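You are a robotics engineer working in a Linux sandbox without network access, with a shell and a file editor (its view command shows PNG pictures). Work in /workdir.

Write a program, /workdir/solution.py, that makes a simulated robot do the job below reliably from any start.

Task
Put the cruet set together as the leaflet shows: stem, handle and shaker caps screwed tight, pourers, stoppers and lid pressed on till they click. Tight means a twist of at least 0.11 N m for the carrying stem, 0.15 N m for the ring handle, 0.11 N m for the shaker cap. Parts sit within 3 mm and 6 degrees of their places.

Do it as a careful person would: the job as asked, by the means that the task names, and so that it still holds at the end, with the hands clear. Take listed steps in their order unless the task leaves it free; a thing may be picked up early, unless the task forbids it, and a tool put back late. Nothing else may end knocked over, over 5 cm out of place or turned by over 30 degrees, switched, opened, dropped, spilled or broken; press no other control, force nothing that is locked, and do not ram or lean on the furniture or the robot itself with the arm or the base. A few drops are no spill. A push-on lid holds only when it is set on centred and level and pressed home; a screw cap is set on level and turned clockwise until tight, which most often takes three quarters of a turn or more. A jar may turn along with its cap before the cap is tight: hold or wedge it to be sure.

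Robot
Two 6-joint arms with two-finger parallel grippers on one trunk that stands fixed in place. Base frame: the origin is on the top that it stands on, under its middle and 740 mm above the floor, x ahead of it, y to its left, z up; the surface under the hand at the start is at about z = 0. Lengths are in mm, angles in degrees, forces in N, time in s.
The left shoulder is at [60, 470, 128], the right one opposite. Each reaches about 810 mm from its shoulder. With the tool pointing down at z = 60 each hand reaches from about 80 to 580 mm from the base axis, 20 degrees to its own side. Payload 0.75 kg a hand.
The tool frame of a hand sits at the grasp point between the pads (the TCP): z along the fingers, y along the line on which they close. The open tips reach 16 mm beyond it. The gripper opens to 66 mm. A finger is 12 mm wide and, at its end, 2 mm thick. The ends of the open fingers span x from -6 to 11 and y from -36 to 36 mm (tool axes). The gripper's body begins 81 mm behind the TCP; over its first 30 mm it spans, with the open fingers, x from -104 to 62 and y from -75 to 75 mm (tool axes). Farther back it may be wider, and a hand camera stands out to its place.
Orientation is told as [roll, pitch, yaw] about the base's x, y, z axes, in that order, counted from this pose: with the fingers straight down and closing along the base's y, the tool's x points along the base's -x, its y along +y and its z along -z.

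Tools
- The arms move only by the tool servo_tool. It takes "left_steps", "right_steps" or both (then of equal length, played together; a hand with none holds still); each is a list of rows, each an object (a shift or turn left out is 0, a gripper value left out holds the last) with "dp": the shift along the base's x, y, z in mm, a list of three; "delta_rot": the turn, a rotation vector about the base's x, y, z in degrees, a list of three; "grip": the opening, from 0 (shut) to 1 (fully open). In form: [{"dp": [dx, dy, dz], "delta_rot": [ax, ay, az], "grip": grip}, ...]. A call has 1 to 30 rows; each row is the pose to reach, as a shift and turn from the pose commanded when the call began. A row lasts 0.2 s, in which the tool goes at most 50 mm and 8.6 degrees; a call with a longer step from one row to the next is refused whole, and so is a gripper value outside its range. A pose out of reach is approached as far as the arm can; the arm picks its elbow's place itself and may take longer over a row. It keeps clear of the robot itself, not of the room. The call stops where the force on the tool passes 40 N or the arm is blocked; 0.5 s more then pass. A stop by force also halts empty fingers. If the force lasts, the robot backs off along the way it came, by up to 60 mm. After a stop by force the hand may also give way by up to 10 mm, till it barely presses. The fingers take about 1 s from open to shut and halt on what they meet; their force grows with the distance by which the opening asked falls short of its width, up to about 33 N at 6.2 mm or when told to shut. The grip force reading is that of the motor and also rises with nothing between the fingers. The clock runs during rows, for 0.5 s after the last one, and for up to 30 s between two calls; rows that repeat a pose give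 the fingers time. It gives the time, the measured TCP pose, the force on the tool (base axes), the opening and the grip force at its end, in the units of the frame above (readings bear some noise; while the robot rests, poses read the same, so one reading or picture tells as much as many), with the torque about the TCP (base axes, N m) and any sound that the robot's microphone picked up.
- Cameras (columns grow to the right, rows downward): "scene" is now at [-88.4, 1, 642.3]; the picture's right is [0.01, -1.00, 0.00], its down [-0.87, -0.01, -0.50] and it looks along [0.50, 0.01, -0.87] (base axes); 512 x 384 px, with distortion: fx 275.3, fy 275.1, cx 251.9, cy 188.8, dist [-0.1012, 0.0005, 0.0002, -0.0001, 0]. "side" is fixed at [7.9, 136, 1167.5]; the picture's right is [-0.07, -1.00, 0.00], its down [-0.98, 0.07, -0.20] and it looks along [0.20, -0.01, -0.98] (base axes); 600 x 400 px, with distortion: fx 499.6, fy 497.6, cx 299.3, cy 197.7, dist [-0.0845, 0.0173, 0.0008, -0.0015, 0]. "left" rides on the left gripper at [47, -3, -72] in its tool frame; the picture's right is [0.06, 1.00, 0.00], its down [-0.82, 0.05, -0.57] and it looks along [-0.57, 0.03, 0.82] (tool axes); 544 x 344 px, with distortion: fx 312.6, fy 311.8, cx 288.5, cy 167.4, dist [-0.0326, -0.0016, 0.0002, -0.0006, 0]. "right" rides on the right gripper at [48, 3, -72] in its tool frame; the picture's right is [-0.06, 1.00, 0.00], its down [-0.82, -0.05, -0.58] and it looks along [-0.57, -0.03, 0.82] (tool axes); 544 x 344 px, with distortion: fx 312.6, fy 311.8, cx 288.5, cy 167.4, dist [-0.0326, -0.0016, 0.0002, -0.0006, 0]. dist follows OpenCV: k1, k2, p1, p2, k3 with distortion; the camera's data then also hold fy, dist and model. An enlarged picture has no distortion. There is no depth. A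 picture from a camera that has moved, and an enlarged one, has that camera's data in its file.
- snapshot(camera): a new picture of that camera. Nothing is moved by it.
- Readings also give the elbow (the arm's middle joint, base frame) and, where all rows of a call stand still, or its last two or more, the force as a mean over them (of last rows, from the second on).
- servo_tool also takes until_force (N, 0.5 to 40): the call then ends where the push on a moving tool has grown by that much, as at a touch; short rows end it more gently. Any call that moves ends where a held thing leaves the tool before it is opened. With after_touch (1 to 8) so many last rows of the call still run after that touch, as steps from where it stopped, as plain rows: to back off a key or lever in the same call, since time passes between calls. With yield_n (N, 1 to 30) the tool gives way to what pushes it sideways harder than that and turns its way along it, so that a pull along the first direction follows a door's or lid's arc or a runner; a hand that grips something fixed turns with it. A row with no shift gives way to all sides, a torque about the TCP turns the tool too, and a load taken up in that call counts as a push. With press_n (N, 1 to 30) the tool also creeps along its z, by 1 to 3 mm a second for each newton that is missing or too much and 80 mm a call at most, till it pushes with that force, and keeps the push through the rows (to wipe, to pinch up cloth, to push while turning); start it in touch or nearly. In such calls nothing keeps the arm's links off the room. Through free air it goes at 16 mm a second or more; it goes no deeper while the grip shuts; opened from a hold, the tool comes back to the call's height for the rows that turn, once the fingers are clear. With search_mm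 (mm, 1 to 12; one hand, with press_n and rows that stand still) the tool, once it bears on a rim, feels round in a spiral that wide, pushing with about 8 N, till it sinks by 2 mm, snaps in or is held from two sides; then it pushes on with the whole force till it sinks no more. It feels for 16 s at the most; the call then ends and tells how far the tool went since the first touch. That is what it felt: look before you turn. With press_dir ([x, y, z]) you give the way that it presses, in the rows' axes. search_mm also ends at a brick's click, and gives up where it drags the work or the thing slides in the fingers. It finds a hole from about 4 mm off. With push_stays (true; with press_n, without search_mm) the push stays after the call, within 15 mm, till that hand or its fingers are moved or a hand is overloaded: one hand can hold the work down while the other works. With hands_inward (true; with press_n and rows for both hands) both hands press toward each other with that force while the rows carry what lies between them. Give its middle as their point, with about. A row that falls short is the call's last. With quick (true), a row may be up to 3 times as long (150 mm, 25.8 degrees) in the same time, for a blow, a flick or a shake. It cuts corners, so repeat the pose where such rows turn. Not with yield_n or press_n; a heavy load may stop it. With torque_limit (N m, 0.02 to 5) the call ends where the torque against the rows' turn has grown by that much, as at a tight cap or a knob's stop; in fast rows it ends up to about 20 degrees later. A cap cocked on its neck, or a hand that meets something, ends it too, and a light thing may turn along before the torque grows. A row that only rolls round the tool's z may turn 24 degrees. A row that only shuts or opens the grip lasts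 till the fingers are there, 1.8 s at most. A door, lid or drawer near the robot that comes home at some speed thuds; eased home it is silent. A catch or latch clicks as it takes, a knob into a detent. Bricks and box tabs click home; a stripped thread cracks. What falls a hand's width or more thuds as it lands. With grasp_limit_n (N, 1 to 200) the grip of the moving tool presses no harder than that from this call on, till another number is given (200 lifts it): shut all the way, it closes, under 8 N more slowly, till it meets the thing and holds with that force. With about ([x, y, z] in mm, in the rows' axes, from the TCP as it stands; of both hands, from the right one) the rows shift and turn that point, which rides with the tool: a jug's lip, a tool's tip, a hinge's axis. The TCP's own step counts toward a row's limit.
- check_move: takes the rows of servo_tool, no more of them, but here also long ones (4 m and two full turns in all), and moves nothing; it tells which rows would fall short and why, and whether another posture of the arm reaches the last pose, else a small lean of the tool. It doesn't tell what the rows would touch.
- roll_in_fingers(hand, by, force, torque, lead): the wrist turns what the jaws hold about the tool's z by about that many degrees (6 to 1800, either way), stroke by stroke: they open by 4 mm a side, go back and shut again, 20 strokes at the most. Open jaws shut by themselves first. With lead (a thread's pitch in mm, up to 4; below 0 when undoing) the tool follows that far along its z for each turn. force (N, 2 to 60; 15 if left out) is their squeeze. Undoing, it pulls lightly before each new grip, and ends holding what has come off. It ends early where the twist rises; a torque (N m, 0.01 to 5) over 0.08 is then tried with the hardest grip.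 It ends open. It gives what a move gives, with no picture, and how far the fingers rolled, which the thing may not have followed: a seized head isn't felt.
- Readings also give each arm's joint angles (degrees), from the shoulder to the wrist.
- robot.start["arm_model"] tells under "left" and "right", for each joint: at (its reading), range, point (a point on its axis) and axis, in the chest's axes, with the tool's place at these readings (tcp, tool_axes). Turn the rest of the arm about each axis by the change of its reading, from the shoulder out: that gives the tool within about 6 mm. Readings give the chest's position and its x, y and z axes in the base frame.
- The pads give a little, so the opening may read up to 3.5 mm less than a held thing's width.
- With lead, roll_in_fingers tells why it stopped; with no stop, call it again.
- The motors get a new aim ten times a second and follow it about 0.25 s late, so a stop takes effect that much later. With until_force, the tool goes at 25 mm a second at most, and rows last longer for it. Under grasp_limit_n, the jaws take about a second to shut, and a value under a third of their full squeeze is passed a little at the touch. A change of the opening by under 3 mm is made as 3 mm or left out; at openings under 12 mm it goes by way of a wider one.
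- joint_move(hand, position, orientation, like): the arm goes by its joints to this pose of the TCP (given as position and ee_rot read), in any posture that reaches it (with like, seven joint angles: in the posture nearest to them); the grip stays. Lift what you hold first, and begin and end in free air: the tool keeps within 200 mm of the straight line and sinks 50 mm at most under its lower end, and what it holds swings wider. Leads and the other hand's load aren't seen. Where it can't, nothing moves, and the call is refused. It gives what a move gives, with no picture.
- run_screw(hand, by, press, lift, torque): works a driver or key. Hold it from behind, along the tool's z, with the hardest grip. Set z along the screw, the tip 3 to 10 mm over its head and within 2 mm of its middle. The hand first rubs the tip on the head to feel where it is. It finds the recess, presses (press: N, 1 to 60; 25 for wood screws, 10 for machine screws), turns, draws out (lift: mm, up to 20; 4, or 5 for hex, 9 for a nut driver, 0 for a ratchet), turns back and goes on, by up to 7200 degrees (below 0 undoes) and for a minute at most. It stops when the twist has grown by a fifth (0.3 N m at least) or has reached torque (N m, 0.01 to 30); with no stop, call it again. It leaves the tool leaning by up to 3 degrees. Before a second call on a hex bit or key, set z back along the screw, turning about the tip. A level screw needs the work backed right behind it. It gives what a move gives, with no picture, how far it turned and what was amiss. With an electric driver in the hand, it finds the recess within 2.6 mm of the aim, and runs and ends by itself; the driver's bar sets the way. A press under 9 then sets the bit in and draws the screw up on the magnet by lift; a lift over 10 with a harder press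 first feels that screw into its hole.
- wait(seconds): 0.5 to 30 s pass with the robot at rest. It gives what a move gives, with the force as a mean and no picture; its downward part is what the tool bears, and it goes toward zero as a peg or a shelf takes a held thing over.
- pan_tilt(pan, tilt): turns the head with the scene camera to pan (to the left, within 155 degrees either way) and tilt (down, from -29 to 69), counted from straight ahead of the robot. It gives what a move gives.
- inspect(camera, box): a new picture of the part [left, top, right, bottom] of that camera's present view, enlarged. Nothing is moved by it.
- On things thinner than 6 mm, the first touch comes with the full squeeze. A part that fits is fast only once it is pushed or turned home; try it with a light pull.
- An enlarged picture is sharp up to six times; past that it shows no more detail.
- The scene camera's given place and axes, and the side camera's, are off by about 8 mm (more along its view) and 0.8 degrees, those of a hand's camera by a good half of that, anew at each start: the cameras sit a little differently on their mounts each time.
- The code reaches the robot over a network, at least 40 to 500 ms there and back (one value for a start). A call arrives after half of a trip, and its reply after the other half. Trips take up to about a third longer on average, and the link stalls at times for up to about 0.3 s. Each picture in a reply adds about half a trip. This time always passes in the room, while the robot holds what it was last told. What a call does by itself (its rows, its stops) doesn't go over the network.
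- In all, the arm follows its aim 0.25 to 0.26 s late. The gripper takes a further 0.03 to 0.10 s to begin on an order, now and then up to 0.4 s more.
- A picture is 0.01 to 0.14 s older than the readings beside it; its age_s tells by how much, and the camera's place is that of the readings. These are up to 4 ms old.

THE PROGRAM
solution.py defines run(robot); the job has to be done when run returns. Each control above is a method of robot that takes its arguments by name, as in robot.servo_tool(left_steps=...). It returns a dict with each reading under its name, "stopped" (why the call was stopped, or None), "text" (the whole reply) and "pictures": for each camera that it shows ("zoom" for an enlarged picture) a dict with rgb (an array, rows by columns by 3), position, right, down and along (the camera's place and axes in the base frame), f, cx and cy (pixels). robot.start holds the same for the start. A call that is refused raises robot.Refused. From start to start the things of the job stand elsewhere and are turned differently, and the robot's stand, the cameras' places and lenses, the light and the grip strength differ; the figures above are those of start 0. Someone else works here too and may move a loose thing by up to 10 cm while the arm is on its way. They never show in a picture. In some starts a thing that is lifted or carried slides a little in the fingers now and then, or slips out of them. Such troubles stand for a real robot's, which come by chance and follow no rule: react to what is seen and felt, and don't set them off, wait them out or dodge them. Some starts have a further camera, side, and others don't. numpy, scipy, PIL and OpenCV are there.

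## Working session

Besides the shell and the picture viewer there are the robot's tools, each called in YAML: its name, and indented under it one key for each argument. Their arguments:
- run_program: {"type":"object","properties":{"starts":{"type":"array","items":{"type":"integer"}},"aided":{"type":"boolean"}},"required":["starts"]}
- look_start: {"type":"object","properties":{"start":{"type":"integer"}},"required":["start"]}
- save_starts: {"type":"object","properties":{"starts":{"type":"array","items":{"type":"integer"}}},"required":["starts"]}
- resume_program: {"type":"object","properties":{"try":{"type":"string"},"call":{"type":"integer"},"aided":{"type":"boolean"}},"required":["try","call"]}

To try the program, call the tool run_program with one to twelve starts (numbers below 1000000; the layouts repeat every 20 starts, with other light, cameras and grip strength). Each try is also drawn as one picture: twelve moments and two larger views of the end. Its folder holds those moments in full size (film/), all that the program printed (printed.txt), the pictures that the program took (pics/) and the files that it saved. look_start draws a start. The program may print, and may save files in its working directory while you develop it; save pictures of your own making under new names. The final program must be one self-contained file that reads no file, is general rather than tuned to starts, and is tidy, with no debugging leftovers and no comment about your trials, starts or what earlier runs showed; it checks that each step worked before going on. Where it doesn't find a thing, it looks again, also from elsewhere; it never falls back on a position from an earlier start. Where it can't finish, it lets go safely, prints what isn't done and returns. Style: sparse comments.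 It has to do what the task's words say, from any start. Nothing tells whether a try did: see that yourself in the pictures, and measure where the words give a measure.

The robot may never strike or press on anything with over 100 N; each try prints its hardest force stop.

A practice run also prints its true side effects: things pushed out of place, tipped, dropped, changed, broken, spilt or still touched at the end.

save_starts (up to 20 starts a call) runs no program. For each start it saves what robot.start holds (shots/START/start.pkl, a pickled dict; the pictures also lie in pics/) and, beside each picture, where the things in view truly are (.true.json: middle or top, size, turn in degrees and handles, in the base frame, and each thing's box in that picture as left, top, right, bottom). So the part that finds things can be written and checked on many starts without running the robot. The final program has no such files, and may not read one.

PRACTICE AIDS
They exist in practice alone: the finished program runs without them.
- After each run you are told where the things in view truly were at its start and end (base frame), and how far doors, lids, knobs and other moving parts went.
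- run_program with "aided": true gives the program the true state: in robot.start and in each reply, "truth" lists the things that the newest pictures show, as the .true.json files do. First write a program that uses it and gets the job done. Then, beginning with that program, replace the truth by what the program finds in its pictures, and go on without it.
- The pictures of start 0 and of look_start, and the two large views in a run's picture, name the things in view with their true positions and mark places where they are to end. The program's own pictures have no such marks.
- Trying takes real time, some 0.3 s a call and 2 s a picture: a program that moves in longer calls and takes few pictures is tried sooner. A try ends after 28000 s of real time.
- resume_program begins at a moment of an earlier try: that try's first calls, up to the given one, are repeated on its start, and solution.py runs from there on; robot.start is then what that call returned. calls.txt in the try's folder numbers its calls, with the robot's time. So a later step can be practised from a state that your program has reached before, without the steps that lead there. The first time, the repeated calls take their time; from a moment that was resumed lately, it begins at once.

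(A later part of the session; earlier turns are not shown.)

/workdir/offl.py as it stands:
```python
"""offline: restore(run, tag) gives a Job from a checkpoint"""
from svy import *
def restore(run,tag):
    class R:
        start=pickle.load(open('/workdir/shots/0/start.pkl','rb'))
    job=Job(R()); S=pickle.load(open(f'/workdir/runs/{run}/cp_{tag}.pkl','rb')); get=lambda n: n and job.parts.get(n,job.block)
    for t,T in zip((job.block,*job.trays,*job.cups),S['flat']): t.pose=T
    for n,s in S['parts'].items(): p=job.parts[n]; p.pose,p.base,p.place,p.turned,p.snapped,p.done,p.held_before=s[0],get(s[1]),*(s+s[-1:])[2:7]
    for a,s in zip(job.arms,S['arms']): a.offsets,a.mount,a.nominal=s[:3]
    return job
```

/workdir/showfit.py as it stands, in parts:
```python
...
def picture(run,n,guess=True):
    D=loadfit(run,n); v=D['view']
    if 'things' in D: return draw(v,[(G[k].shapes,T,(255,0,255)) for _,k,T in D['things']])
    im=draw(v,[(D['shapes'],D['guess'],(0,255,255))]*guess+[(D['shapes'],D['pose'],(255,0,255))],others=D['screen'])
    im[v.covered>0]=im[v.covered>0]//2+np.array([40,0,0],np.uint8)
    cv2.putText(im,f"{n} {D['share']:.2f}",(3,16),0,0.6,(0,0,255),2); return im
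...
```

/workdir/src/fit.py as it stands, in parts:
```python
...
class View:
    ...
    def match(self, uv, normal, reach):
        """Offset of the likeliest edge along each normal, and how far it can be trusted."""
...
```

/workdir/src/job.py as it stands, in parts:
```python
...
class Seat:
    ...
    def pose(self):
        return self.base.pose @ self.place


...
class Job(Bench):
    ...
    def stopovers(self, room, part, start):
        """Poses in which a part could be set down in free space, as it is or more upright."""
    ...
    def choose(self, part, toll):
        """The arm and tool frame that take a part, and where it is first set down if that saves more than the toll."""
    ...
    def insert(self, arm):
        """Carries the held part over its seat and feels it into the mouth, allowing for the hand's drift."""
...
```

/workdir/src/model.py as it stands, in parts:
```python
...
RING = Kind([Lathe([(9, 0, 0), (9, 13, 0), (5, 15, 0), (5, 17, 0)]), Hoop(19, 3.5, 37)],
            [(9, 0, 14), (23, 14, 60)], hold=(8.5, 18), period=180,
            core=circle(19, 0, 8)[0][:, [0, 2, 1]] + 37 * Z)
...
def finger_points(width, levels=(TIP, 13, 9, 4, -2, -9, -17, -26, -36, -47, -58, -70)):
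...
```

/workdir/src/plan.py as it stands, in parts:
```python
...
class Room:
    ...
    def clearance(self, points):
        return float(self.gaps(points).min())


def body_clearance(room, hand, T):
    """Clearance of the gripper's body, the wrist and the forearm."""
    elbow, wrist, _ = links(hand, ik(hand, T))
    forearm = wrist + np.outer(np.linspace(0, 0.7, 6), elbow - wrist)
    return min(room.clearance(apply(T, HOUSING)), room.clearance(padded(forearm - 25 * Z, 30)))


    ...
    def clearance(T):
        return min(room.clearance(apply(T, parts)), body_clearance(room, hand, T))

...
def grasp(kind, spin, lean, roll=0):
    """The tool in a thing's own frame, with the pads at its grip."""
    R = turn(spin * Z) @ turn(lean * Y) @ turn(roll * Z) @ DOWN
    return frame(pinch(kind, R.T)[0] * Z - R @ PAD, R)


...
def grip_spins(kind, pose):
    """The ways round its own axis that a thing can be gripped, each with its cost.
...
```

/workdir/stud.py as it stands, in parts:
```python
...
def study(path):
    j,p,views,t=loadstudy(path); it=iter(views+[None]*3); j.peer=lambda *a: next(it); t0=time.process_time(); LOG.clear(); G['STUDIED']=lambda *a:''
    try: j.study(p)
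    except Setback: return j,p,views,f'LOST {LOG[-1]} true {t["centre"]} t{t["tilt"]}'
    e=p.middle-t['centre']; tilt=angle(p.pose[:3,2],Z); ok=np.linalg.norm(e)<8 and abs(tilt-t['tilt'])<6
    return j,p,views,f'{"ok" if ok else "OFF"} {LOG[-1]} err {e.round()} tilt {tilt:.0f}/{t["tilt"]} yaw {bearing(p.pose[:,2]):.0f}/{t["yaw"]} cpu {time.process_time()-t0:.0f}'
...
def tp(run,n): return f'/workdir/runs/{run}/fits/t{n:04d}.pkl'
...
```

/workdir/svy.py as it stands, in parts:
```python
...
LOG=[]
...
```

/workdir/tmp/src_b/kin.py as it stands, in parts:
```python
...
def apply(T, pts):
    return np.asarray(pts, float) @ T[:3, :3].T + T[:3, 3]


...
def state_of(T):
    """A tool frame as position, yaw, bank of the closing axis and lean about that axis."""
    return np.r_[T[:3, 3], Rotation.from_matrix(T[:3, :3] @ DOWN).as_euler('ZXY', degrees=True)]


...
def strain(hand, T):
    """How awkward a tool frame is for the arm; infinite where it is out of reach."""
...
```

```bash
cd /workdir; sed -n 1,45p src/devhook.py | cut -c1-220; for r in 033_start1033 034_start1022 035_start1027; do echo == $r; grep -v '^#\|settle\|seek\|survey\|SURVEY\|^   fit\|TEXT stops' runs/$r/trace.txt | cut -c1-200 | head -34; done
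```

```text
# ---------------------------------------------------------------- development only
import pickle, os, time, sys, traceback
np.set_printoptions(precision=1, suppress=True, linewidth=250)
_trace = open('trace.txt', 'w')
def log(*a):
    print(*a, file=_trace, flush=True)
SHARES, PLAN, SPY = [], [], [None]
def _things(tr):
    tr = tr['things'] if isinstance(tr, dict) else tr
    if tr and isinstance(tr[0], list): tr = tr[0]
    return [t for t in tr or [] if 'size' in t]
class Spy:
    def __init__(s, robot):
        s.r = robot; s.n = 0; s.start = robot.start; s.Refused = robot.Refused; s.truth = {}; s.t = 0
        s.learn(robot.start.get('truth'))
        if not s.start.get('pictures') or 'scene' not in s.start['pictures']:
            s.start = dict(s.start, pictures=pickle.load(open(RESUME[0] + '/lenses.pkl', 'rb')))
        pickle.dump({k: dict(v, rgb=np.zeros(v['rgb'].shape[:2] + (0,), np.uint8)) for k, v in s.start['pictures'].items()}, open('lenses.pkl', 'wb'))
    def learn(s, tr):
        new = {}
        for t in _things(tr): new.setdefault(t['name'], []).append(dict(t, n=s.n))
        for k, v in new.items():
            old = [t for t in s.truth.get(k, []) if k == 'shaker cap' and len(v) < 2 and t['n'] > s.n - 7 and t['centre'] != v[0]['centre']]
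            s.truth[k] = v + old[:1]
    def __getattr__(s, name):
        f = getattr(s.r, name)
        def call(**kw):
            s.n += 1
            r = f(**kw)
            s.learn(r.get('truth')); s.t = r.get('t', s.t)
            if name not in ('inspect', 'snapshot'):
                h = kw.get('hand') or ('left' if 'left_steps' in kw else 'right')
                rows = kw.get(h + '_steps', [{}])
                o = {k: v for k, v in kw.items() if 'steps' not in k and k not in ('like', 'position', 'orientation', 'hand', 'grasp_limit_n')}
                last = {k: np.round(v, 1).tolist() for k, v in rows[-1].items()}
                if h + '_position' in r:
                    log(f"#{s.n} t={r['t']} {name} {h} n={len(rows)} {list(last.values())} {o or ''} -> p={r[h+'_position']} r={r[h+'_ee_rot']} F={r[h+'_contact_force']} M={r[h+'_torque']} w={r[h+'_width']} g={r[h+'_grip
                extra = [l for l in r['text'].split('\n') if l and not l.startswith(('left_', 'right_', 't:', 'chest', 'head pan', 'truth')) and 'joints allow' not in l]
                if extra: log('     TEXT', ' | '.join(extra)[:400])
            return r
        return call
_refine = refine
_count = [0]
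== 033_start1033
STUDY ring call 1094 views [1, 1, 1] 233 153 <ring 294,-71 z-4-60 y152 t153 err [0.1 0.2 0.3]>
SHOVE ring 18.3 right [337.5 -90.6  48.5 -45.    0.   20. ] [-0.9  0.3  0. ]
SETBACK no hold is found on the ring
STUDY ring call 1117 views [1, 1, 1] 50 95 <ring 266,-61 z-8-62 y138 t149 err [272.9 267.5  -3.1]>
CHOOSE ring left 12.5 12.5 73 [538.9 188.4  37.8 -89.8   0.  -22.1]  False
   ends [np.float64(7.3592686045203015), np.float64(4.890874258559203)]
   found [  9.9  -6.5   6.4  -2.5 167.7 -19.6] <ring 266,-61 z-8-62 y138 t149 err [282.2 260.8   1.6]>
CHOOSE ring left 7.8 7.8 73 [548.6 182.5  43.5 -88.8   0.  -25.3]  False
   ends [np.float64(7.694604554072723), np.float64(6.426016644909055)]
   found [ 4.6  1.3 -7.7  6.7  0.2  3.6] <ring 266,-61 z-8-62 y138 t149 err [285.  262.3  -2.6]>
SETBACK the ring is not between the fingers
STUDY ring call 1147 views [1, 1, 1] 40 107 <ring 266,-61 z-8-62 y138 t149 err [327.5 457.2  -5.4]>
SETBACK the ring is not where it was seen
STUDY ring call 1159 views [1, 1] 62 108 <ring 266,-61 z-8-62 y138 t149 err [392.9 228.4 -40.4]>
SETBACK no hold is found on the ring
STUDY ring call 1168 views [1] 32 97 <ring 266,-61 z-8-62 y138 t149 err [378.  316.1 -35. ]>
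SHOVE ring 91.9 left [649.1 297.1  14.6  -0.    0.  -20. ] [-0.2 -1.   0. ]
     TEXT heard: thud | stopped in row 7 (left hand): the force on the tool changed by as much as was asked; the commanded pose now lies on the row's line, as far along as the tool got
SETBACK no hold is found on the ring
STUDY ring call 1191 views [1, 1, 1] 227 149 <ring 266,-61 z-8-62 y138 t149 err [0.9 0.4 0.3]>
SHOVE ring 16.5 right [ 300.2  -81.3   39.5 -135.     0.    20. ] [-0.9  0.3  0. ]
SETBACK no hold is found on the ring
STUDY ring call 1215 views [1, 1, 1] 244 144 <ring 233,-50 z-6-58 y131 t144 err [-0.1  0.2 -0. ]>
SHOVE ring 7.2 right [ 182.   -39.9   38.2 -135.     0.    20. ] [ 0.9 -0.3  0. ]
SETBACK no hold is found on the ring
STUDY ring call 1239 views [1, 1, 1] 321 97 <ring 238,-64 z-6-20 y94 t97 err [ 0.  -0.1 -0.7]>
SHOVE ring 10.5 right [281.1 -88.7  26.5 -90.    0.   20. ] [-0.9  0.3  0. ]
SETBACK no hold is found on the ring
STUDY ring call 1262 views [1, 1, 1] 331 97 <ring 214,-53 z-6-20 y90 t97 err [ 0.2 -0.7 -0.8]>
SHOVE ring 4.6 right [255.8 -71.1  28.8  45.    0.  -20. ] [-0.9  0.3  0. ]
SETBACK no hold is found on the ring
STUDY ring call 1284 views [1, 1, 1] 308 97 <ring 199,-39 z-6-20 y85 t97 err [ 0. -0. -1.]>
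SHOVE ring 1.7 right [171.2   5.1  28.7  -0.    0.  -20. ] [ 0.5 -0.9  0. ]
SETBACK no hold is found on the ring
== 034_start1022
STUDY pepper shaker call 609 views [1, 1, 1] 263 90 <pepper shaker 273,-165 z0-34 y57 t90 err [ 3.1 -2.7 -3.3]>
SHOVE pepper shaker 8.6 right [ 326.  -176.6   25.9  -90.     0.    20. ] [-1.  0.  0.]
SETBACK no hold is found on the pepper shaker
STUDY pepper shaker call 632 views [1, 1, 1] 196 91 <pepper shaker 238,-155 z0-34 y48 t90 err [ 2.  -1.8 -3.1]>
CHOOSE pepper shaker right 17.7 17.7 58 [ 252.9 -168.8   24.8  137.1    0.   -33.4]  False
   ends [np.float64(66.03370003696563), np.float64(49.1779108056321)]
   found [-2.7  2.9  0.3 -1.4 -1.5  0.7] <pepper shaker 238,-155 z0-34 y48 t90 err [-0.4  1.4 -1.6]>
Traceback (most recent call last):
  File "solution.py", line 2181, in run
    for n in RESUME[2:]: job.persist(job.mount, job.parts[n])
                         ~~~~~~~~~~~^^^^^^^^^^^^^^^^^^^^^^^^^
  File "solution.py", line 2051, in persist
    step(*arguments)
    ~~~~^^^^^^^^^^^^
  File "solution.py", line 2021, in mount
    self.insert(next((arm for arm in self.arms if arm.load), None) or self.fetch(part))
    ~~~~~~~~~~~^^^^^^^^^^^^^^^^^^^^^^^^^^^^^^^^^^^^^^^^^^^^^^^^^^^^^^^^^^^^^^^^^^^^^^^^
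  File "solution.py", line 1828, in insert
    aside = vantage(self.room(), arm, seat, hover, self.things())
  File "solution.py", line 1002, in vantage
    view = arm.view_from(T, arm.robot.start['pictures'][arm.hand])
  File "solution.py", line 781, in view_from
    view, pts = View(picture, tool @ self.mount), finger_points(self.width, (TIP, -10, -50))
                ~~~~^^^^^^^^^^^^^^^^^^^^^^^^^^^^
  File "solution.py", line 300, in __init__
    self.smooth = cv2.GaussianBlur(self.rgb.astype(np.float32), (0, 0), 0.8)
                  ~~~~~~~~~~~~~~~~^^^^^^^^^^^^^^^^^^^^^^^^^^^^^^^^^^^^^^^^^^
cv2.error: OpenCV(4.12.0) /io/opencv/modules/core/src/matrix.cpp:1097: error: (-215:Assertion failed) dims <= 2 && step[0] > 0 in function 'locateROI'


== 035_start1027
STUDY ring call 872 views [1, 1, 1] 171 85 <ring 377,-195 z-2-47 y-90 t86 err [1.6 0.7 0.4]>
CHOOSE ring right 15.7 15.7 73 [ 378.8 -214.5   33.1  -89.6    0.   -12.5]  False
   ends [np.float64(33.159040340827325), np.float64(18.20787074599679)]
   found [  0.1   0.5   1.7   0.8 177.8  13.5] <ring 377,-195 z-2-47 y-90 t86 err [2.4 1.2 2. ]>
CHOOSE ring right 13.7 13.7 83 [ 379.1 -216.1   34.9  -90.9    0.    -2.8]  False
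   ends [np.float64(37.371497917043044), np.float64(31.000819081639488)]
   found [ 0.1 -0.1 -0.1  0.3  0.6  0.6] <ring 377,-195 z-2-47 y-90 t86 err [2.3 1.1 2. ]>
Traceback (most recent call last):
  File "solution.py", line 2181, in run
    for n in RESUME[2:]: job.persist(job.mount, job.parts[n])
                         ~~~~~~~~~~~^^^^^^^^^^^^^^^^^^^^^^^^^
  File "solution.py", line 2051, in persist
    step(*arguments)
    ~~~~^^^^^^^^^^^^
  File "solution.py", line 2021, in mount
    self.insert(next((arm for arm in self.arms if arm.load), None) or self.fetch(part))
    ~~~~~~~~~~~^^^^^^^^^^^^^^^^^^^^^^^^^^^^^^^^^^^^^^^^^^^^^^^^^^^^^^^^^^^^^^^^^^^^^^^^
  File "solution.py", line 1828, in insert
    aside = vantage(self.room(), arm, seat, hover, self.things())
  File "solution.py", line 1002, in vantage
    view = arm.view_from(T, arm.robot.start['pictures'][arm.hand])
  File "solution.py", line 781, in view_from
    view, pts = View(picture, tool @ self.mount), finger_points(self.width, (TIP, -10, -50))
                ~~~~^^^^^^^^^^^^^^^^^^^^^^^^^^^^
  File "solution.py", line 300, in __init__
    self.smooth = cv2.GaussianBlur(self.rgb.astype(np.float32), (0, 0), 0.8)
                  ~~~~~~~~~~~~~~~~^^^^^^^^^^^^^^^^^^^^^^^^^^^^^^^^^^^^^^^^^^
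cv2.error: OpenCV(4.12.0) /io/opencv/modules/core/src/matrix.cpp:1097: error: (-215:Assertion failed) dims <= 2 && step[0] > 0 in function 'locateROI'
```

View /workdir/runs/033_start1033/film.png

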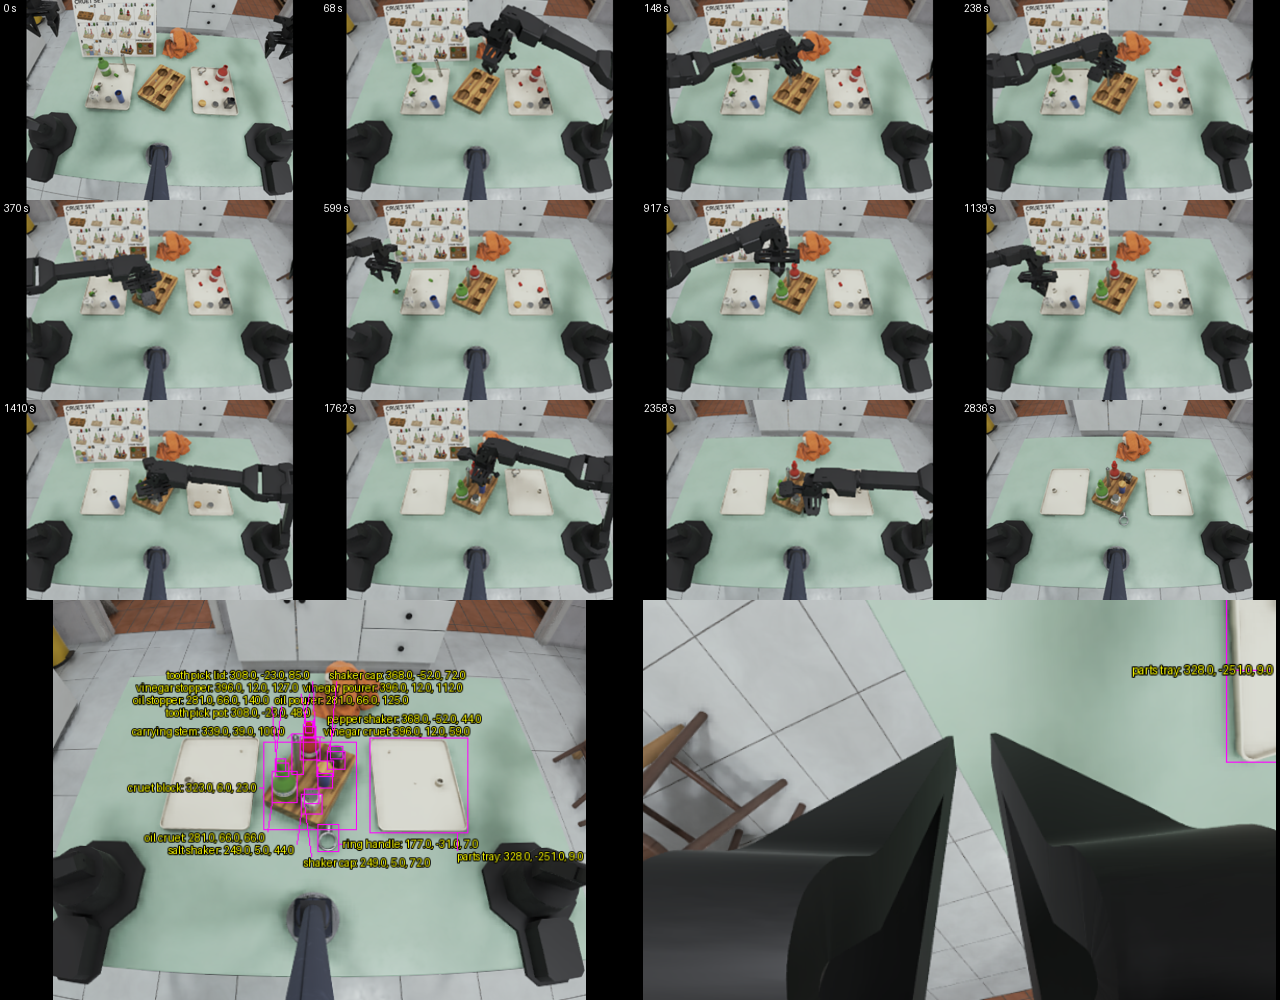

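```bash
cd /workdir
grep 'seek ring\|^STUDY\|^SHOVE\|^SURVEY' runs/033_start1033/trace.txt | sed 's/array//g; s/ off .*//' | cut -c1-135 | head -24
echo; echo "evidence vs. error, all studies"; python3 - <<'E'
import re,glob,numpy as np
rows=[]
for f in glob.glob('/workdir/runs/03[2-5]*/trace.txt'):
    for l in open(f):
        m=re.match(r'STUDY (.*?) call \d+ views \[(.*?)\] (-?\d+) (\d+) <.* t(\d+) err \[(.*?)\]',l)
        if m:
            e=np.linalg.norm(np.array(m[6].split(),float)); rows.append((int(m[3]),m[2].count('1'),m[1],round(e),int(m[4]),int(m[5])))
good=sorted(r for r in rows if r[3]<12 and abs(r[4]-r[5])<15); bad=sorted(r for r in rows if r not in good)
print(len(good),good[:8]); print(bad)
E
```

```text
SURVEY call 1085 t 0 cpu 2.3 unknown []
STUDY ring call 1094 views [1, 1, 1] 233 153 <ring 294,-71 z-4-60 y152 t153 err [0.1 0.2 0.3]>
SHOVE ring 18.3 right [337.5 -90.6  48.5 -45.    0.   20. ] [-0.9  0.3  0. ]
   seek ring 0.43 (([258.7, -66.7,  -0. ]), ([-0., -0.,  1.])) <ring 266,-61 z-8-62 y138 t149 err [-7.3 -5.7  3. ]>
   seek ring 0.62 (([569. , 205.5,  -0.3]), ([0., 0., 1.])) <ring 266,-61 z-8-62 y138 t149 err [303.  266.5   2.7]>
SURVEY call 1109 t 1906.1 cpu 13.5 unknown []
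STUDY ring call 1117 views [1, 1, 1] 50 95 <ring 266,-61 z-8-62 y138 t149 err [272.9 267.5  -3.1]>
   seek ring 0.42 (([258.4, -67.3,  -0.1]), ([0., 0., 1.])) <ring 266,-61 z-8-62 y138 t149 err [-7.6 -6.3  2.9]>
   seek ring 0.46 (([589.8, 391.7,   0.1]), ([ 0., -0.,  1.])) <ring 266,-61 z-8-62 y138 t149 err [323.9 452.7   3.1]>
SURVEY call 1139 t 1994.0 cpu 15.9 unknown []
STUDY ring call 1147 views [1, 1, 1] 40 107 <ring 266,-61 z-8-62 y138 t149 err [327.5 457.2  -5.4]>
   seek ring 0.42 (([258.8, -78.1,  -0.1]), ([-0., -0.,  1.])) <ring 266,-61 z-8-62 y138 t149 err [ -7.2 -17.1   2.9]>
   seek ring 0.6 (([642.2, 208.6,  -0.1]), ([ 0., -0.,  1.])) <ring 266,-61 z-8-62 y138 t149 err [376.2 269.6   2.9]>
SURVEY call 1155 t 2066.0 cpu 15.6 unknown []
STUDY ring call 1159 views [1, 1] 62 108 <ring 266,-61 z-8-62 y138 t149 err [392.9 228.4 -40.4]>
   seek ring 0.41 (([262.4, -75.5,  -0.1]), ([ 0., -0.,  1.])) <ring 266,-61 z-8-62 y138 t149 err [ -3.6 -14.5   2.9]>
   seek ring 0.57 (([672.7, 231.7,  -0.2]), ([0., 0., 1.])) <ring 266,-61 z-8-62 y138 t149 err [406.7 292.7   2.8]>
SURVEY call 1166 t 2125.9 cpu 15.9 unknown []
STUDY ring call 1168 views [1] 32 97 <ring 266,-61 z-8-62 y138 t149 err [378.  316.1 -35. ]>
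SHOVE ring 91.9 left [649.1 297.1  14.6  -0.    0.  -20. ] [-0.2 -1.   0. ]
   seek ring 0.42 (([260.3, -82.9,  -0. ]), ([-0., -0.,  1.])) <ring 266,-61 z-8-62 y138 t149 err [ -5.7 -21.9   3. ]>
   seek ring 0.46 (([258.8, -78. ,  -0.1]), ([-0.,  0.,  1.])) <ring 266,-61 z-8-62 y138 t149 err [ -7.2 -17.    2.9]>
SURVEY call 1183 t 2190.4 cpu 16.6 unknown []
STUDY ring call 1191 views [1, 1, 1] 227 149 <ring 266,-61 z-8-62 y138 t149 err [0.9 0.4 0.3]>

evidence vs. error, all studies
68 [(143, 3, 'oil pourer', 3, 64, 64), (143, 3, 'vinegar stopper', 1, 90, 90), (151, 3, 'oil stopper', 3, 91, 90), (158, 3, 'oil stopper', 6, 90, 90), (168, 3, 'salt cap', 3, 0, 0), (170, 3, 'lid', 7, 0, 0), (171, 3, 'ring', 2, 85, 86), (175, 3, 'salt cap', 1, 0, 0)]
[(27, 3, 'salt cap', 65, 47, 0), (32, 1, 'ring', 494, 97, 149), (40, 3, 'ring', 562, 107, 149), (50, 3, 'ring', 382, 95, 149), (56, 3, 'ring', 7, 152, 86), (62, 2, 'ring', 456, 108, 149), (149, 3, 'ring', 10, 3, 86), (154, 3, 'ring', 10, 0, 86), (158, 3, 'ring', 10, 3, 86), (159, 3, 'ring', 7, 30, 86), (159, 3, 'ring', 10, 7, 86), (160, 3, 'ring', 10, 6, 86), (165, 3, 'ring', 9, 10, 86)]
```

```bash
cd /workdir; cat > tmp/x.py <<'E'
import sys; sys.path.insert(0,'/workdir')
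from stud import *
from offl import restore
j,p,views,text=study(tp('033_start1033',1284)); print(text); print(p.pose.round(2))
job=restore('032_start1033','ring'); part=job.parts['ring']; part.pose=p.pose; part.held_before=True; job.setbacks=1
room=job.room(part)
print(job.choose(part,9)[0],LOG[-1:])
for arm in job.arms:
  for lean in (43,68,90,110,-58,-90):
    for spin,c in grip_spins(RING,part.pose):
        T=part.pose@grasp(RING,spin,lean)
        if T[2,2]<-0.2: print(arm.hand,lean,round(spin),state_of(T)[3:].round(),round(strain(arm.hand,T),1),round(body_clearance(room,arm.hand,T)),round(room.clearance(apply(T,finger_points(27))),1))
print(len(list(job.stopovers(room,part,part.pose))))
E
python3 - < tmp/x.py
```

```text
ok STUDY ring  309 97  err [ 0. -0. -1.] tilt 97/97 yaw 175/85.0 cpu 47
[[ -0.09  -0.12  -0.99 228.7 ]
 [ -1.     0.01   0.09 -41.69]
 [  0.     0.99  -0.12   9.59]
 [  0.     0.     0.     1.  ]]
None ['STUDY ring  309 97 ']
left 43 90 [ -5.   0. -54.] 0.0 -22 -6.3
left 68 90 [ -5.   0. -29.] 0.0 30 -9.0
left 90 90 [-5.  0. -7.] 0.0 16 -11.0
left 110 90 [-5.  0. 13.] 0.2 -9 -13.1
left -58 -90 [175.   0.  39.] 0.0 7 -8.2
left -90 -90 [175.   0.   7.] 0.0 20 -10.9
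right 43 90 [ -5.   0. -54.] 0.1 -22 -6.3
right 68 90 [ -5.   0. -29.] 0.0 30 -9.0
right 90 90 [-5.  0. -7.] 0.0 16 -11.0
right 110 90 [-5.  0. 13.] 0.0 -9 -13.1
right -58 -90 [175.   0.  39.] 0.0 7 -8.2
right -90 -90 [175.   0.   7.] 0.0 20 -10.9
74
```

```bash
cd /workdir && ls && wc src/*.py
```

```text
build.py
dev.py
dimfit.py
drops.py
exp
hands.py
lint.py
mock.py
mont.py
offl.py
pics
runs
shots
showfit.py
solution.py
src
start0
stud.py
summ.py
svy.py
tmp
tw.py
   190   1181   9673 src/arm.py
   111    806   7139 src/devhook.py
   293   1966  13900 src/fit.py
   807   5359  44472 src/job.py
   155    748   4989 src/kin.py
   174   1285   8955 src/model.py
   206   1495  10104 src/plan.py
   251   1894  14323 src/see.py
  2187  14734 113555 total
```

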